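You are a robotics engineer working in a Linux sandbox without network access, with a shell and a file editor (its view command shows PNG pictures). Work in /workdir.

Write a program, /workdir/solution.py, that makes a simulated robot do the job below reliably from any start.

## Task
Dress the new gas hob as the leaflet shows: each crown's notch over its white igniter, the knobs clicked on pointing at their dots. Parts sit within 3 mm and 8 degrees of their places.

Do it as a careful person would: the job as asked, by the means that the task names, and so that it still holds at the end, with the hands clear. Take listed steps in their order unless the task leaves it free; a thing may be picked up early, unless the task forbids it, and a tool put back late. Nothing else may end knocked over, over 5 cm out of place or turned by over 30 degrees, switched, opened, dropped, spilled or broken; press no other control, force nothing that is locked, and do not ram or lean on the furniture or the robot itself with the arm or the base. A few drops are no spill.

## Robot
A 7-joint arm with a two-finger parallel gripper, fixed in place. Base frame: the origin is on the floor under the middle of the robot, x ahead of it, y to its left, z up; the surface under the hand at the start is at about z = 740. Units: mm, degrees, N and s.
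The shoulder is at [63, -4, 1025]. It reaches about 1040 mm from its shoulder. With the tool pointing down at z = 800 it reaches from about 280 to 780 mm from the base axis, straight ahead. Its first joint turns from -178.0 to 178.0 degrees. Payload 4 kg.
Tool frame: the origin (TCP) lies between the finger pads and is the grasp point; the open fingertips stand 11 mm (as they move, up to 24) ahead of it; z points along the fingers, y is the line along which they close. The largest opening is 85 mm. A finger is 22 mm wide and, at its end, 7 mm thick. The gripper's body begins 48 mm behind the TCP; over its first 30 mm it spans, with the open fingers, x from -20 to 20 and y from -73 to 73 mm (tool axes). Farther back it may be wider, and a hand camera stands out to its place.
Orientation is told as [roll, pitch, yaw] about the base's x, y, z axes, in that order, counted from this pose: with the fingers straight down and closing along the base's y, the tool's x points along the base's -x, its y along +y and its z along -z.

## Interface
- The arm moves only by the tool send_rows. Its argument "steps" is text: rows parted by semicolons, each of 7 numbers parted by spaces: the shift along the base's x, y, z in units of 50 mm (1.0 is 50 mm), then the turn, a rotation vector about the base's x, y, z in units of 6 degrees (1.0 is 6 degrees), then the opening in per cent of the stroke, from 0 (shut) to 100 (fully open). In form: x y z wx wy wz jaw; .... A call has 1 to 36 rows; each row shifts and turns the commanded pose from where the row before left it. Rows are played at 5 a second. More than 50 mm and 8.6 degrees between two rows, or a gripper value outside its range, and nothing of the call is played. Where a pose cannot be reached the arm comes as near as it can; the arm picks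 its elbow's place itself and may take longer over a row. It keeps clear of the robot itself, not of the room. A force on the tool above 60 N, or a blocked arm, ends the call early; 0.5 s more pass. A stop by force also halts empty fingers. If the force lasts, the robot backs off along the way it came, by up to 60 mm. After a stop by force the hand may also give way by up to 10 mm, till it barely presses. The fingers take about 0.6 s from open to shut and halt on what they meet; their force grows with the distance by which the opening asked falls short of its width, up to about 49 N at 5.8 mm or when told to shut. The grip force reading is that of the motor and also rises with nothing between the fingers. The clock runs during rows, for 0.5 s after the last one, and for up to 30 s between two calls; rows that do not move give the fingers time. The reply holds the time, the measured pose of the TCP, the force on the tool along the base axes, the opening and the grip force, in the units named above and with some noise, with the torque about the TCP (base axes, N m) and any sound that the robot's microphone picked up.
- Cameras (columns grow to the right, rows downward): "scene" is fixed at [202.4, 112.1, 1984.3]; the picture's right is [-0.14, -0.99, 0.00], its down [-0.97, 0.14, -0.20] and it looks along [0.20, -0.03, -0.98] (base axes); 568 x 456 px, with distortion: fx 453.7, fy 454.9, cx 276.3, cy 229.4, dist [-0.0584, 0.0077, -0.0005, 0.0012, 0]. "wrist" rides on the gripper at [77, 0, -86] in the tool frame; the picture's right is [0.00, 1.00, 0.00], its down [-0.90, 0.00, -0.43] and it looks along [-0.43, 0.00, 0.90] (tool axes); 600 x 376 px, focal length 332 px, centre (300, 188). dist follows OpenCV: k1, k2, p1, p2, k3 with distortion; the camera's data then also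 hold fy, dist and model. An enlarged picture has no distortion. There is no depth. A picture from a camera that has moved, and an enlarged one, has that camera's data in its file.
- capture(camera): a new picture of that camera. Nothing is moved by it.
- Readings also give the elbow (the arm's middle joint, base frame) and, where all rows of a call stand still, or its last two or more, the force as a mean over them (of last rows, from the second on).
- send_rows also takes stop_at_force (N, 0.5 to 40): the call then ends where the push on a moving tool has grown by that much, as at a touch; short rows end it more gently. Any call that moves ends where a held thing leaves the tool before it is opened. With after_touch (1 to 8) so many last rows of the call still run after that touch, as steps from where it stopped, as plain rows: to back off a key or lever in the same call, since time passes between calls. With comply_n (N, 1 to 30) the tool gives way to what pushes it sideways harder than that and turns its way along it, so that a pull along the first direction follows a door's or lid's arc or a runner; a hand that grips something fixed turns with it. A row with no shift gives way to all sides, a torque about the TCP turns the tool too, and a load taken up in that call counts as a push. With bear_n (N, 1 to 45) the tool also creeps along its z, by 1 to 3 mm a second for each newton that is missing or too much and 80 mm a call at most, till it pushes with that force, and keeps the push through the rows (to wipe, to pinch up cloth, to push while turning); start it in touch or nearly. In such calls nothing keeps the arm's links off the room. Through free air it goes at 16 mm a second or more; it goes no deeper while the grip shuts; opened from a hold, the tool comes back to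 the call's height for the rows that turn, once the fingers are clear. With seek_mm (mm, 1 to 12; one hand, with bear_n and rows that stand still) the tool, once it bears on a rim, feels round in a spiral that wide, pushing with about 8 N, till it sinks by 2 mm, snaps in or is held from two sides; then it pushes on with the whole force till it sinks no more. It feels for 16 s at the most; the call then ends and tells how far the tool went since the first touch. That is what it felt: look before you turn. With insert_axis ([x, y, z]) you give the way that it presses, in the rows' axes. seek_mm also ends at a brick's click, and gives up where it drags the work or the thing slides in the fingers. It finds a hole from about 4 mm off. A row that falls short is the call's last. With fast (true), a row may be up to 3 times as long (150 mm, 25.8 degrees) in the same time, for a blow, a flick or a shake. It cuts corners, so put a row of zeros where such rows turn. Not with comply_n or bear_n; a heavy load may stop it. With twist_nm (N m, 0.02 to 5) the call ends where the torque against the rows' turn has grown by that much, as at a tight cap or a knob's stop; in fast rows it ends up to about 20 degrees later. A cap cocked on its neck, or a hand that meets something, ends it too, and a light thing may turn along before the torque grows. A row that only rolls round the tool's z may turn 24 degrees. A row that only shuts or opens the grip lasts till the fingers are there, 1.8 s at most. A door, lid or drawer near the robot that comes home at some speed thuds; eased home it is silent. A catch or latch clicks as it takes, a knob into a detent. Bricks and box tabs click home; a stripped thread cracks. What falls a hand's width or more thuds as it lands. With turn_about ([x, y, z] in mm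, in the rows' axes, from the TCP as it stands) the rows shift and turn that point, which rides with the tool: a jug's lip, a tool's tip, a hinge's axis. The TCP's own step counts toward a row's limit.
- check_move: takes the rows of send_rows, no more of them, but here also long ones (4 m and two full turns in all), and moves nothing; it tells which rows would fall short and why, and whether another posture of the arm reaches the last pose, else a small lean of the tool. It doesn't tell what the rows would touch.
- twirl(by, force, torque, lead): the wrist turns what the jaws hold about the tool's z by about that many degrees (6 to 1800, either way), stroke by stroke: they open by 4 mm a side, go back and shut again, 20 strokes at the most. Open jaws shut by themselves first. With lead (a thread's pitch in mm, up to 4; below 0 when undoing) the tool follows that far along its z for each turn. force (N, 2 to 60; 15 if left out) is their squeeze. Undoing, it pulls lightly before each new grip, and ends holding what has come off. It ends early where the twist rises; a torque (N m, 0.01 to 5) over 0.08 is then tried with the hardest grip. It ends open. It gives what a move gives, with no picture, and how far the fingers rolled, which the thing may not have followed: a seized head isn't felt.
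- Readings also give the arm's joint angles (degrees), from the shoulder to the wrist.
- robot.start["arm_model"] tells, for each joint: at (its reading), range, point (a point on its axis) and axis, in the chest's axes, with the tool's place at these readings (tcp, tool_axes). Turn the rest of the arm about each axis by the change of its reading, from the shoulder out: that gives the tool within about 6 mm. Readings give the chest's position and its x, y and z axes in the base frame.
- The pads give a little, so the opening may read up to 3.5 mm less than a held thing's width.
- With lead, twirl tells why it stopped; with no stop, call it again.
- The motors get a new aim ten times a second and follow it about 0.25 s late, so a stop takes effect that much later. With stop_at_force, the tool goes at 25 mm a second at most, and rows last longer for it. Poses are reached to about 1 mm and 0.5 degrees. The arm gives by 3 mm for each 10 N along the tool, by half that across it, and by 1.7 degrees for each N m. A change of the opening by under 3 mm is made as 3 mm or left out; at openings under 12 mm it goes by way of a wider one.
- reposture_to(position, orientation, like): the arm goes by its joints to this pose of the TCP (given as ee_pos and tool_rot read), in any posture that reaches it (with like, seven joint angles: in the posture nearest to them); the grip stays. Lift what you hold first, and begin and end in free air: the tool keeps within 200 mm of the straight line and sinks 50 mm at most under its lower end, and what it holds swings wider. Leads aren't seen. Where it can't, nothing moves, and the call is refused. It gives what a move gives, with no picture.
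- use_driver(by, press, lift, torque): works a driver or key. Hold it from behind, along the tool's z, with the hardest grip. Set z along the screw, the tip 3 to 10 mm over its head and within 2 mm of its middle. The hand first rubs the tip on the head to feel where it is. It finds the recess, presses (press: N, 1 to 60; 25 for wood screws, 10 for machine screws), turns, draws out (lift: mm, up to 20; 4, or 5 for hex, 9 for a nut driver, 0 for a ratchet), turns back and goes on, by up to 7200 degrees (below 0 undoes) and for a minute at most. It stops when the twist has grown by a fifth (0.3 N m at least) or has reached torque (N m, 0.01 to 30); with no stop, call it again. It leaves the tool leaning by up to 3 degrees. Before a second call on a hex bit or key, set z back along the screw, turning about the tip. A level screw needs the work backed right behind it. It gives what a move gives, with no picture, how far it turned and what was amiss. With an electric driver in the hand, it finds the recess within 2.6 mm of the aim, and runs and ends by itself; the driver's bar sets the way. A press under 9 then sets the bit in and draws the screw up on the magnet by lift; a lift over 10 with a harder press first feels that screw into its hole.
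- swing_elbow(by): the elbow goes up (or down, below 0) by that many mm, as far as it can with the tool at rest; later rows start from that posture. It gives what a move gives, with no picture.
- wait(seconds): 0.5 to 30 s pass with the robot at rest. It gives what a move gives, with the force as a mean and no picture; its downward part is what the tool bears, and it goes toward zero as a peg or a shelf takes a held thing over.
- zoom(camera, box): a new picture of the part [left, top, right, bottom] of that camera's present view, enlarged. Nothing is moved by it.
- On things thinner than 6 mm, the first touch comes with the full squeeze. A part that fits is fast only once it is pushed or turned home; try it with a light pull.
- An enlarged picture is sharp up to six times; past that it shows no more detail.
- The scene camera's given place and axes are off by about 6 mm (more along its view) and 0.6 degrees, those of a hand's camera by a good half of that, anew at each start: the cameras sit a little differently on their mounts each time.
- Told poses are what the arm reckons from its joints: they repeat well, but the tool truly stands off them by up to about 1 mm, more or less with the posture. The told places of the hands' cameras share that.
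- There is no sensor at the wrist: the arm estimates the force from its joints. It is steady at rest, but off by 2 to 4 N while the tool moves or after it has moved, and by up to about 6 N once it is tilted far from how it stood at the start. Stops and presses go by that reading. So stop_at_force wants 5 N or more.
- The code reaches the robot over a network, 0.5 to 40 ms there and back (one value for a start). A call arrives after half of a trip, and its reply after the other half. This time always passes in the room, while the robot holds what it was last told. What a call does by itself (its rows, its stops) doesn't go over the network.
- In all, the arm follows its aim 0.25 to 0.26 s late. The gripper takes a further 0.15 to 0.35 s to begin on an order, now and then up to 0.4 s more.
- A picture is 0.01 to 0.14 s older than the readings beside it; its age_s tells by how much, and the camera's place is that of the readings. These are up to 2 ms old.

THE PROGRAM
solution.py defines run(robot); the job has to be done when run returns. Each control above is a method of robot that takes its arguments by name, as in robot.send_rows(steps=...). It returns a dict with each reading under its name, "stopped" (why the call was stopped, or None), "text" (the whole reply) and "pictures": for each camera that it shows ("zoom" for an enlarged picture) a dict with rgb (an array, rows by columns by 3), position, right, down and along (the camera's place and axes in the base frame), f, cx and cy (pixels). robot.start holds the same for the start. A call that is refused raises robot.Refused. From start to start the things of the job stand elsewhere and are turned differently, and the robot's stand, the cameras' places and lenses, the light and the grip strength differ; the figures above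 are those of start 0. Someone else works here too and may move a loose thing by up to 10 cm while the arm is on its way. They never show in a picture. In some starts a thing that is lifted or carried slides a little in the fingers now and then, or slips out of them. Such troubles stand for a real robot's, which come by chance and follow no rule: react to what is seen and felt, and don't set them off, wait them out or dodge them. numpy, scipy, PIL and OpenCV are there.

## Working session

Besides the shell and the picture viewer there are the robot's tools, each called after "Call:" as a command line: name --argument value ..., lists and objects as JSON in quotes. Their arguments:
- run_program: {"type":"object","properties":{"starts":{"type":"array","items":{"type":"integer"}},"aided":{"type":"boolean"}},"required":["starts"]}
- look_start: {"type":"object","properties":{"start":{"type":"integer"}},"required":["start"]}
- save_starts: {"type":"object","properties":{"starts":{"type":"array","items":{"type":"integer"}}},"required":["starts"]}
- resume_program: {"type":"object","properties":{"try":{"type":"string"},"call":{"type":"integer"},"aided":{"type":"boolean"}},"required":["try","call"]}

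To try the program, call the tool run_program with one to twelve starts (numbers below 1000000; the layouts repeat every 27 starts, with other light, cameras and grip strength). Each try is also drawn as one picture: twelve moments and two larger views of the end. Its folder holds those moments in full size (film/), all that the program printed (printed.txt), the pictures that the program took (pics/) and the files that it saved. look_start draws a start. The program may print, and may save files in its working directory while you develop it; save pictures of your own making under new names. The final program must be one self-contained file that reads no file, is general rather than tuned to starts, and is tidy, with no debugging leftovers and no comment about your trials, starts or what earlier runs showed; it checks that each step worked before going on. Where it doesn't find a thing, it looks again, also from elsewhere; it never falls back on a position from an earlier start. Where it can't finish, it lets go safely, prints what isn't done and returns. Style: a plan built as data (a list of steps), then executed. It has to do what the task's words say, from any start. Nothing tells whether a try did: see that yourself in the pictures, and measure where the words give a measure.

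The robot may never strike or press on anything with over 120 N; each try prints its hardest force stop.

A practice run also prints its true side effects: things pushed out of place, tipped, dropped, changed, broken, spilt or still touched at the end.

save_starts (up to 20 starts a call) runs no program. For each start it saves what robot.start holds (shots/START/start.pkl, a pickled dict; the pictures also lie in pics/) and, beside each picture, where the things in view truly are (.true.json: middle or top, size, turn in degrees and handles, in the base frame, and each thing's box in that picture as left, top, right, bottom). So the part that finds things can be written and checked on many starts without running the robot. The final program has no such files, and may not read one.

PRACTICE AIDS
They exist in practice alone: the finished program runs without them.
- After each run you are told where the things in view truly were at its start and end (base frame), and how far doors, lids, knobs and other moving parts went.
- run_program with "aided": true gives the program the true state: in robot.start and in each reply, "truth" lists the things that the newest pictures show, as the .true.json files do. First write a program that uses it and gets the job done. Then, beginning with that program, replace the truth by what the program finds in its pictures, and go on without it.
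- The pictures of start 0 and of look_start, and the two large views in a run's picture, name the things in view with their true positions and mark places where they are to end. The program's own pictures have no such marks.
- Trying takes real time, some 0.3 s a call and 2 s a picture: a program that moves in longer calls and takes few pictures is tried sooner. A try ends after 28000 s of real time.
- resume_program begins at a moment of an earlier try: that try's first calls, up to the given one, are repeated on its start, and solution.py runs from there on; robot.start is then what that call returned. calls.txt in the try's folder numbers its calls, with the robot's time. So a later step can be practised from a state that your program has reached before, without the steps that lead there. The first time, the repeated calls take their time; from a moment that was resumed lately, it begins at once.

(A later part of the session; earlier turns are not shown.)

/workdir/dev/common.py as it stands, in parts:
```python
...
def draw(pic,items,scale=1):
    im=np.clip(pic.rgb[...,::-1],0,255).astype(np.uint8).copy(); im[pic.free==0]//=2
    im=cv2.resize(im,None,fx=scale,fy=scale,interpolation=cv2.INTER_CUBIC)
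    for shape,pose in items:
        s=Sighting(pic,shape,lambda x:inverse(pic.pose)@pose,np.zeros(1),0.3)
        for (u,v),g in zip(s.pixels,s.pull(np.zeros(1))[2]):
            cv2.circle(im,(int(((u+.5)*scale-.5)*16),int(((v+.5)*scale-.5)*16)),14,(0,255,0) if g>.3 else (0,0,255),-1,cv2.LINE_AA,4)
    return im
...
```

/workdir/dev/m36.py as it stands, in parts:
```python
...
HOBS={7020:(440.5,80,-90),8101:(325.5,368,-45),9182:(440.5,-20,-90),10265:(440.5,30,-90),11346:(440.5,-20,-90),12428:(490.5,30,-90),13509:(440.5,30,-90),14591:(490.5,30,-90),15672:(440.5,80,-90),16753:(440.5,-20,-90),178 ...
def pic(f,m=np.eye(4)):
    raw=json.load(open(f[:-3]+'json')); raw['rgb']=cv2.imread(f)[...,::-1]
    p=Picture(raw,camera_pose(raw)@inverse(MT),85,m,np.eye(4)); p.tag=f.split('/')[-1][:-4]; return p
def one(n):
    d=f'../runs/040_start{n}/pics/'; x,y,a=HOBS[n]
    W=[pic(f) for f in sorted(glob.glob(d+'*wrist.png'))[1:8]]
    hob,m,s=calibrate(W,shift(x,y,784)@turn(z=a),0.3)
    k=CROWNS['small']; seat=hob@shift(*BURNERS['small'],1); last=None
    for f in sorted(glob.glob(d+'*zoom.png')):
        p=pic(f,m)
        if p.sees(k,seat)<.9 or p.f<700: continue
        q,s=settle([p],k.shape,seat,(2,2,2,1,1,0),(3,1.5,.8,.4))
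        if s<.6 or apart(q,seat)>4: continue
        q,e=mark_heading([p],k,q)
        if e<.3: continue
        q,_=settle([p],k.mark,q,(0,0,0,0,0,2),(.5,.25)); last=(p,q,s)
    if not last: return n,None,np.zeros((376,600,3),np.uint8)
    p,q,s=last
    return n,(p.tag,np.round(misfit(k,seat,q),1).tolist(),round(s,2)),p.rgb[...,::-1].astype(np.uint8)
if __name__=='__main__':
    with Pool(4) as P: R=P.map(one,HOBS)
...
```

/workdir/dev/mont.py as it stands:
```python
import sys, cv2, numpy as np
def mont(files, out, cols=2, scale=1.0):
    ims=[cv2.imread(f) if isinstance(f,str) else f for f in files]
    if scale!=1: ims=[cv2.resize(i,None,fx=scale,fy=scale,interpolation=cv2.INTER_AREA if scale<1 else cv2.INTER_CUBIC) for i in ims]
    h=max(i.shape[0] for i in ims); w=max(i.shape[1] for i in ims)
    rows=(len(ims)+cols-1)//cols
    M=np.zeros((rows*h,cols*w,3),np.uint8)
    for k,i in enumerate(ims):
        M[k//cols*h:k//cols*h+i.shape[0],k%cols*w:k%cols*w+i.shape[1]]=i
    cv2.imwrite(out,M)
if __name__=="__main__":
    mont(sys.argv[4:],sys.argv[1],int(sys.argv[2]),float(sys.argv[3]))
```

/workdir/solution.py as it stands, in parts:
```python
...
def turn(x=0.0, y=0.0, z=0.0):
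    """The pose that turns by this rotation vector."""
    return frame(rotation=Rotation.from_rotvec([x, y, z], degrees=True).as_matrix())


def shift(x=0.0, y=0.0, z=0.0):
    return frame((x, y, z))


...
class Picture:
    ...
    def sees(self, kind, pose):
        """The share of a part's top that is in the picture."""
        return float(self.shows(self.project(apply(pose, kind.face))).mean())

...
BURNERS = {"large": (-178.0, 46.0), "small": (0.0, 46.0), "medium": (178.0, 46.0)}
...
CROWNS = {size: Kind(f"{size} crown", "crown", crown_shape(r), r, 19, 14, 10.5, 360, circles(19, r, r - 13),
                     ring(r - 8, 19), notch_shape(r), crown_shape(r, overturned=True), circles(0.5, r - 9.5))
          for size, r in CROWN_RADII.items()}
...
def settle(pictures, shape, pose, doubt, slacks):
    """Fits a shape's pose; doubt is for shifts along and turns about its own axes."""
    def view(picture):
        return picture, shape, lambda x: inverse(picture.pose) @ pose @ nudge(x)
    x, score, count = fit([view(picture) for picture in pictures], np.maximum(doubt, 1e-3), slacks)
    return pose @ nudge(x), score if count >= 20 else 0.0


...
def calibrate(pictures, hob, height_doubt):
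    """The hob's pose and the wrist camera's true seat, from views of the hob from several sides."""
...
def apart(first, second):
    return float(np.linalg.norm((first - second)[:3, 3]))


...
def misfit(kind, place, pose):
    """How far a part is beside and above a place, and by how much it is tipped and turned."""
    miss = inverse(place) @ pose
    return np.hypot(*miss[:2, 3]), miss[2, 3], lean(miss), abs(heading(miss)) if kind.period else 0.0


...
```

```bash
cd /workdir; cat dev/common.py; grep -n "^def \|^class " solution.py | head -150; grep -n "def mark_heading" -A32 solution.py
```

```text
import glob, pickle, json, sys
for f in sorted(glob.glob('/workdir/src/*.py')): exec(compile(open(f).read(),f,'exec'))
np.set_printoptions(precision=2,suppress=True,linewidth=200)
from mont import mont
DOWN_=np.diag([-1.,1.,-1.])
def toolpose(p,rot): return frame(p,Rotation.from_euler('xyz',rot,degrees=True).as_matrix()@DOWN_)
def loadlog(run,mount=np.eye(4),idx=None):
    L=pickle.load(open(sorted(glob.glob(f'/workdir/runs/{run}*/log.pkl'),key=len)[0],'rb'))
    out=[]
    bias=shift(*np.median([apply(toolpose(e['p'],e['rot']),CAMERA)-e['pic']['position'] for e in L],0))
    for e in (L if idx is None else [L[i] for i in idx]):
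        if e['pic']['rgb'].ndim<3: e['pic']['rgb']=cv2.imdecode(e['pic']['rgb'],1)
        p=Picture(e['pic'],toolpose(e['p'],e['rot']),e['w'],mount,bias); p.tag=e['tag']; p.e=e; out.append(p)
    return out
def draw(pic,items,scale=1):
    im=np.clip(pic.rgb[...,::-1],0,255).astype(np.uint8).copy(); im[pic.free==0]//=2
    im=cv2.resize(im,None,fx=scale,fy=scale,interpolation=cv2.INTER_CUBIC)
    for shape,pose in items:
        s=Sighting(pic,shape,lambda x:inverse(pic.pose)@pose,np.zeros(1),0.3)
        for (u,v),g in zip(s.pixels,s.pull(np.zeros(1))[2]):
            cv2.circle(im,(int(((u+.5)*scale-.5)*16),int(((v+.5)*scale-.5)*16)),14,(0,255,0) if g>.3 else (0,0,255),-1,cv2.LINE_AA,4)
    return im
def heat(views,rr,zz,at=(0,0)):
    """edge response of circles (r,z); views: (pic,pose)"""
    H=np.zeros((len(zz),len(rr)))
    a=np.linspace(0,2*np.pi,90,endpoint=False)
    for pic,pose in views:
        gx=cv2.Sobel(pic.log,cv2.CV_32F,1,0)/4; gy=cv2.Sobel(pic.log,cv2.CV_32F,0,1)/4
        for i,z in enumerate(zz):
            P=np.stack([at[0]+rr[:,None]*np.cos(a),at[1]+rr[:,None]*np.sin(a),np.full((len(rr),90),z)],-1)
            px=pic.project(apply(pose,P)); t=np.roll(px,-1,1)-np.roll(px,1,1); t/=np.linalg.norm(t,axis=-1,keepdims=True)+1e-9
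            g=np.linalg.norm(sample(gx,px)*t[...,1:]-sample(gy,px)*t[...,:1],axis=-1)*pic.shows(px)
            H[i]+=np.sqrt(g).mean(1)
    return H
def peaks_(H,rr,zz,n=8):
    from scipy.ndimage import maximum_filter
    ii=np.argwhere(H==maximum_filter(H,5)); ii=sorted(ii,key=lambda k:-H[k[0],k[1]])[:n]
    return ' '.join('(%.2f,%.2f:%.2f)'%(rr[j],zz[i],H[i,j]) for i,j in ii)
def dimfit(build,d,free,pv,doubt,slacks,x=None,dd=1.5):
    """pv: list of (pic, place(x)); fits x and dims"""
    d={k:v+1.234e-4*(i+1) for i,(k,v) in enumerate(d.items())}; n=len(doubt); x=np.zeros(n) if x is None else x.copy()
    prior=np.diag(np.r_[1/np.array(doubt,float)**2,np.full(len(free),1/dd**2)])
    for slack in slacks:
        S=build(d); dP=[]
        for k in free:
            S2=build({**d,k:d[k]+1e-6}); dP.append((S2.points-S.points)/1e-6)
        sts=[]
        for pic,place in pv:
            s=Sighting(pic,S,place,x,slack)
            if not len(s.points): continue
            idx=np.array([np.flatnonzero((S.points==q).all(1))[0] for q in s.points])
            pr=lambda Q:pic.project(apply(place(x),Q),np.eye(4))
            run=pr(s.points+.1*S.tangents[idx])-s.pixels; nn=run[:,::-1]*[1,-1]/np.linalg.norm(run,axis=1,keepdims=True)
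            s.slopes=np.c_[s.slopes,np.stack([((pr(s.points+1e-3*q[idx])-s.pixels)*nn).sum(1)/1e-3 for q in dP],1)]
            sts.append(s)
        ch=np.zeros(n+len(free))
        for _ in range(10):
            M=prior.copy(); v=-prior@np.r_[x,np.zeros(len(free))]
            for s in sts:
                aim,t,_=s.pull(ch); W=s.slopes.T*(t/(t+.25)/(2*s.spread[:,0])**2); M+=W@s.slopes; v+=W@aim
            ch=np.linalg.solve(M,v)
        x=x+ch[:n]
        for k,c in zip(free,ch[n:]): d[k]+=c
    return x,d,np.concatenate([s.pull(ch)[2] for s in sts]).mean()
def pd(d): print({k:round(float(v),2) for k,v in d.items()})

def calib(run):
    """mount and hob pose of a logged job run"""
    import re
    d=sorted(glob.glob(f'/workdir/runs/{run}*/trace.txt'),key=len)[0]; tr=open(d).read().split('\n')
    i=[k for k,l in enumerate(tr) if l.startswith('   # hob [')][0]
    v=[float(x) for x in re.findall(r'-?\d+\.?\d*',tr[i])]
    n=sum(' capture ' in l for l in tr[:i])
    hob,m,_=calibrate(loadlog(run,idx=range(n-6,n)),shift(*v[:3])@turn(z=v[3]),0.05)
    return hob,m
def note(*a): print('   #',*[np.round(x,2).tolist() if isinstance(x,(np.ndarray,float,tuple)) else x for x in a])
18:def frame(position=(0, 0, 0), rotation=np.eye(3)):
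24:def turn(x=0.0, y=0.0, z=0.0):
29:def shift(x=0.0, y=0.0, z=0.0):
33:def nudge(six):
37:def inverse(pose):
41:def apply(pose, points):
45:def wrap(angle, period=360.0):
49:def heading(pose):
53:def lean(pose):
57:def corners(low, high):
62:def tip_reach(width):
67:def finger_boxes(width):
81:def camera_pose(raw):
86:class Picture:
142:def sample(image, pixels, mode=cv2.INTER_LINEAR):
152:class Shape:
210:class Sighting:
236:def fit(views, doubt, slacks):
274:class Solid:
295:def clearance(points, solids):
299:def notch_shape(radius):
305:def crown_shape(radius, overturned=False):
315:def cap_shape(radius):
321:def bezel_shape():
327:def pointer_shape():
333:def knob_shape():
339:def knob_outline():
347:def support_bars():
354:def support_shape():
370:def hob_shape():
385:def hob_fittings(hob):
396:def leaflet_solid(pose):
405:class Kind:
456:def ring(radius, z, count=36):
461:def circles(z, *radii):
468:def square_frame():
504:class TopView:
549:def peaks(score, least, most):
555:def settle(pictures, shape, pose, doubt, slacks):
563:def find_hob(picture, plate):
580:def calibrate(pictures, hob, height_doubt):
589:def tones(picture, points):
596:def typical(values):
601:def find_leaflet(pictures, table):
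622:def mark_heading(pictures, kind, pose, trust=0.0):
644:def shows_belly(pictures, kind, pose):
652:def leaning_guesses(pictures, kind, near, table, overturned):
682:def apart(first, second):
687:class Part:
705:def distinct(parts, most, spacing):
716:class Scene:
900:class Trouble(Exception):
904:def attitude(yaw, tilt=0.0):
909:def azimuth(point):
913:def distance_out(point):
917:def twist(tool):
922:def in_reach(tool, spare=0.0):
926:def posture(tool, spare=0.0):
945:def hand_points(width):
960:def between(start, goal, share, arc=False):
973:def gap(start, goal):
979:def leg(start, goal, pace, arc=False, ease=True):
991:class Arm:
1078:def camera_over(point, distance, yaw, tilt):
1092:class Grip:
1103:def top_grips(part, to_fit):
1121:def righting_grips(part, level):
1133:def balks(scene, tool):
1139:def strain(scene, tool, opening, solids, least_room=1):
1151:def cheapest(options, floor, extra):
1161:def turned_copies(pose, period):
1165:def leaning_copies(grip, places, leans):
1175:def best_landing(scene, grip, places, solids):
1181:def best_grip(scene, part, grips, places=None):
1203:def dragging_holds(part, level):
1217:def dragging(scene, part):
1226:def drawn_in(pose, by):
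1232:def raised(pose, top, spare=0.0):
1238:def detours(start, goal):
1248:def route(start, goal, body, solids, pace):
1268:def viewpoint(scene, point, distance, twists=(0, 30, -30, 60, -60), tilts=(25, 33, 41, 49, 57, 15)):
1284:class Seat:
1295:def misfit(kind, place, pose):
1301:class Fitter:
1774:def make_plan():
1791:def run(robot):
622:def mark_heading(pictures, kind, pose, trust=0.0):
623-    """The pose turned to where the edges of a crown's notch or a knob's pointer show, and how clearly they do.
624-
625-    trust is the head start of the pose's own heading.
626-    """
627-    yaws = np.arange(-180, 180, 2)
628-    poses = [pose @ turn(z=yaw) for yaw in yaws]
629-    points, ahead = (np.array([apply(each, kind.mark.points + run * kind.mark.tangents) for each in poses])
630-                     for run in (0, 0.1))
631-    evidence = trust * np.exp(-(yaws / 8) ** 2)
632-    for picture in pictures:
633-        pixels = picture.project(points)
634-        along = picture.project(ahead) - pixels
635-        size = max(0.9, 0.4 * picture.f / np.linalg.norm((picture.pose - pose)[:3, 3]))
636-        along *= size / np.linalg.norm(along, axis=2, keepdims=True)
637-        steps = [sample(picture.log, pixels + way) - sample(picture.log, pixels - way)
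638-                 for way in (along[..., ::-1] * [1, -1], along)]
639-        sharp = np.linalg.norm(steps[0], axis=2) - np.linalg.norm(steps[1], axis=2)
640-        evidence += (np.tanh(sharp / 0.09) * picture.shows(pixels)).mean(1) / len(pictures)
641-    return poses[evidence.argmax()], evidence.max()
642-
643-
644-def shows_belly(pictures, kind, pose):
645-    """Whether a crown or a cap lies upside down near this pose."""
646-    if kind.belly is None or lean(pose) < 180 - OVERTURNED:
647-        return False
648-    pose, score = settle(pictures, kind.overturned, pose, (4, 4, 4, 6, 6, 0), (3, 1.5, 0.8))
649-    return min(score, settle(pictures, kind.belly, pose, (0.5, 0.5, 0.5, 0, 0, 0), (1.5, 0.8))[1]) > 0.6
650-
651-
652-def leaning_guesses(pictures, kind, near, table, overturned):
653-    """Poses near the given one, at any height and lean, at which all pictures show the kind; best first."""
654-    large = kind is SUPPORT
```

```bash
cd /workdir; python3 - <<'E'
import cv2,glob,numpy as np
fs=sorted(glob.glob('runs/040_start16753/pics/*zoom.png'))[:20]
ims=[]
for f in fs:
    i=cv2.resize(cv2.imread(f),(300,188)); cv2.putText(i,f.split('/')[-1][:3],(4,16),0,.55,(0,255,255),2); ims.append(i)
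cv2.imwrite('dev/c.png',np.vstack([np.hstack(ims[j:j+5]) for j in range(0,20,5)]))
E
```

```text
(no output)
```

View /workdir/dev/c.png

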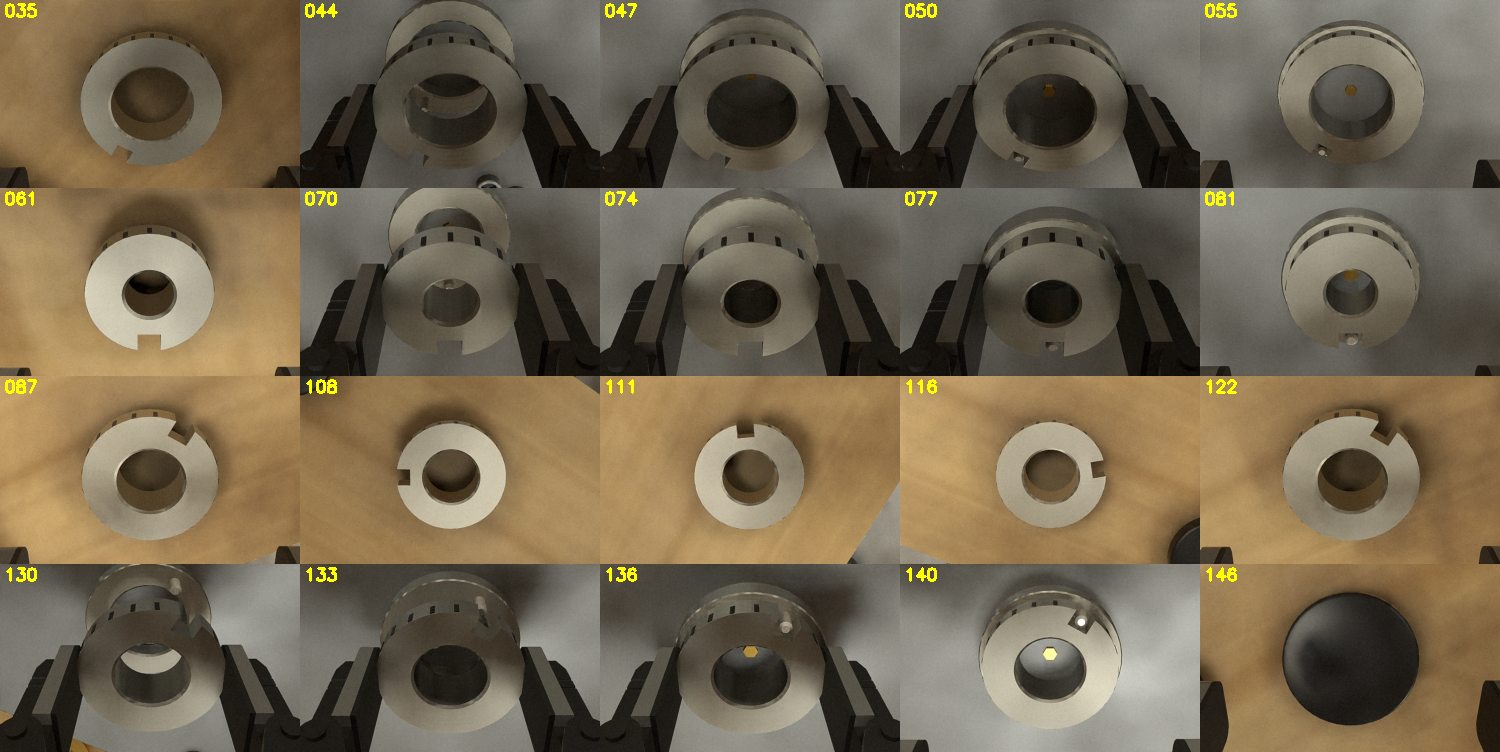

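```bash
cd /workdir/dev; cat > m37.py <<'E'
from m36 import *
def two(n):
    d=f'../runs/040_start{n}/pics/'; x,y,a=HOBS[n]
    W=[pic(f) for f in sorted(glob.glob(d+'*wrist.png'))[1:8]]
    hob,m,s=calibrate(W,shift(x,y,784)@turn(z=a),0.3)
    k=CROWNS['small']; seat=hob@shift(*BURNERS['small'],1); out=[]
    for f in sorted(glob.glob(d+'*zoom.png')):
        p=pic(f,m)
        if p.f<700 or p.sees(k,seat)<.6: continue
        q,s=settle([p],k.shape,seat,(2,2,2,1,1,0),(3,1.5,.8,.4))
        if s<.4 or apart(q,seat)>4: continue
        q0=q
        q,sm=settle([p],k.mark,q,(0,0,0,0,0,6),(1.5,.8,.4))
        out.append((p.tag,round(s,2),round(sm,2),np.round(misfit(k,seat,q),1).tolist(),draw(p,[(k.mark,q0)],1)))
    return n,out
if __name__=='__main__':
    with Pool(3) as P: R=P.map(two,[7020,9182,16753])
    ims=[]
    for n,o in R:
        for e in o: print(n,e[:4])
        e=max(o,key=lambda e:e[1]+e[2]); i=e[4].copy(); cv2.putText(i,f'{n} {e[0]}',(4,20),0,.7,(0,255,255),2); ims.append(cv2.resize(i,(600,376)))
    cv2.imwrite('c.png',np.hstack(ims))
E
python3 m37.py; md5sum ../solution.py
```

```text
7020 ('075_zoom', 0.72, 0.59, [0.5, 0.1, 0.1, 0.3])
7020 ('080_zoom', 0.77, 0.53, [0.5, 0.1, 0.2, 0.1])
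9182 ('077_zoom', 0.82, 0.7, [0.9, 0.1, 0.1, 0.2])
9182 ('082_zoom', 0.8, 0.7, [0.9, 0.0, 0.2, 0.1])
16753 ('077_zoom', 0.79, 0.61, [0.3, 0.1, 0.2, 0.6])
16753 ('081_zoom', 0.77, 0.56, [0.3, 0.0, 0.2, 0.6])
16753 ('182_zoom', 0.46, 0.3, [0.6, 1.0, 0.6, 0.0])
16753 ('185_zoom', 0.5, 0.31, [0.2, -0.7, 0.2, 1.4])
16753 ('188_zoom', 0.42, 0.25, [0.2, -0.9, 0.0, 0.3])
e3b8e3f8e0732f2bb91da6fd94c97499  ../solution.py
```

View /workdir/dev/c.png

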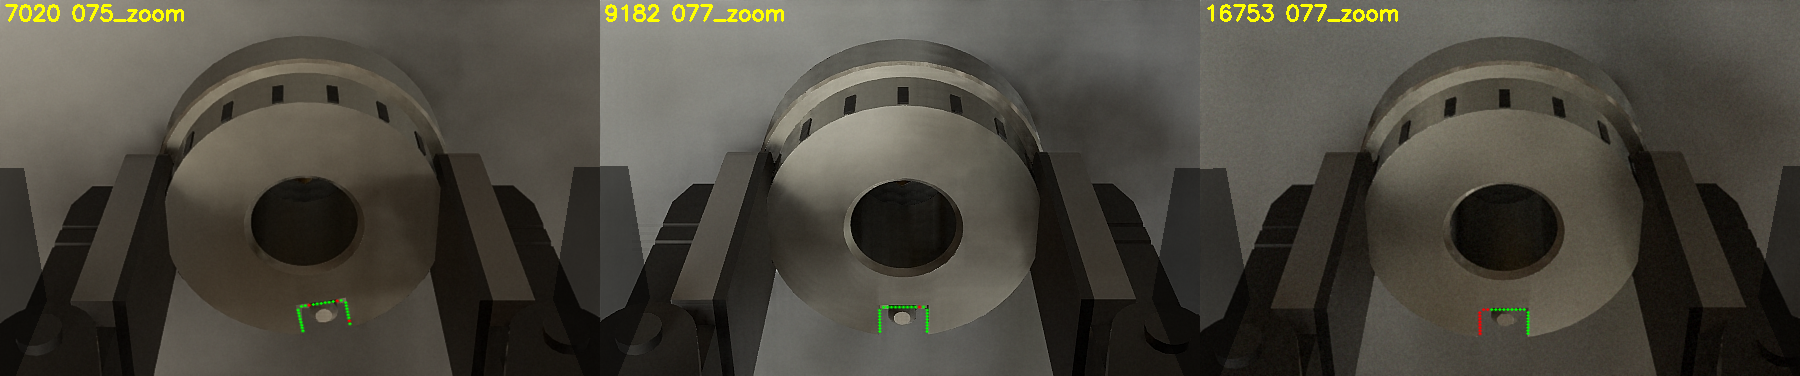

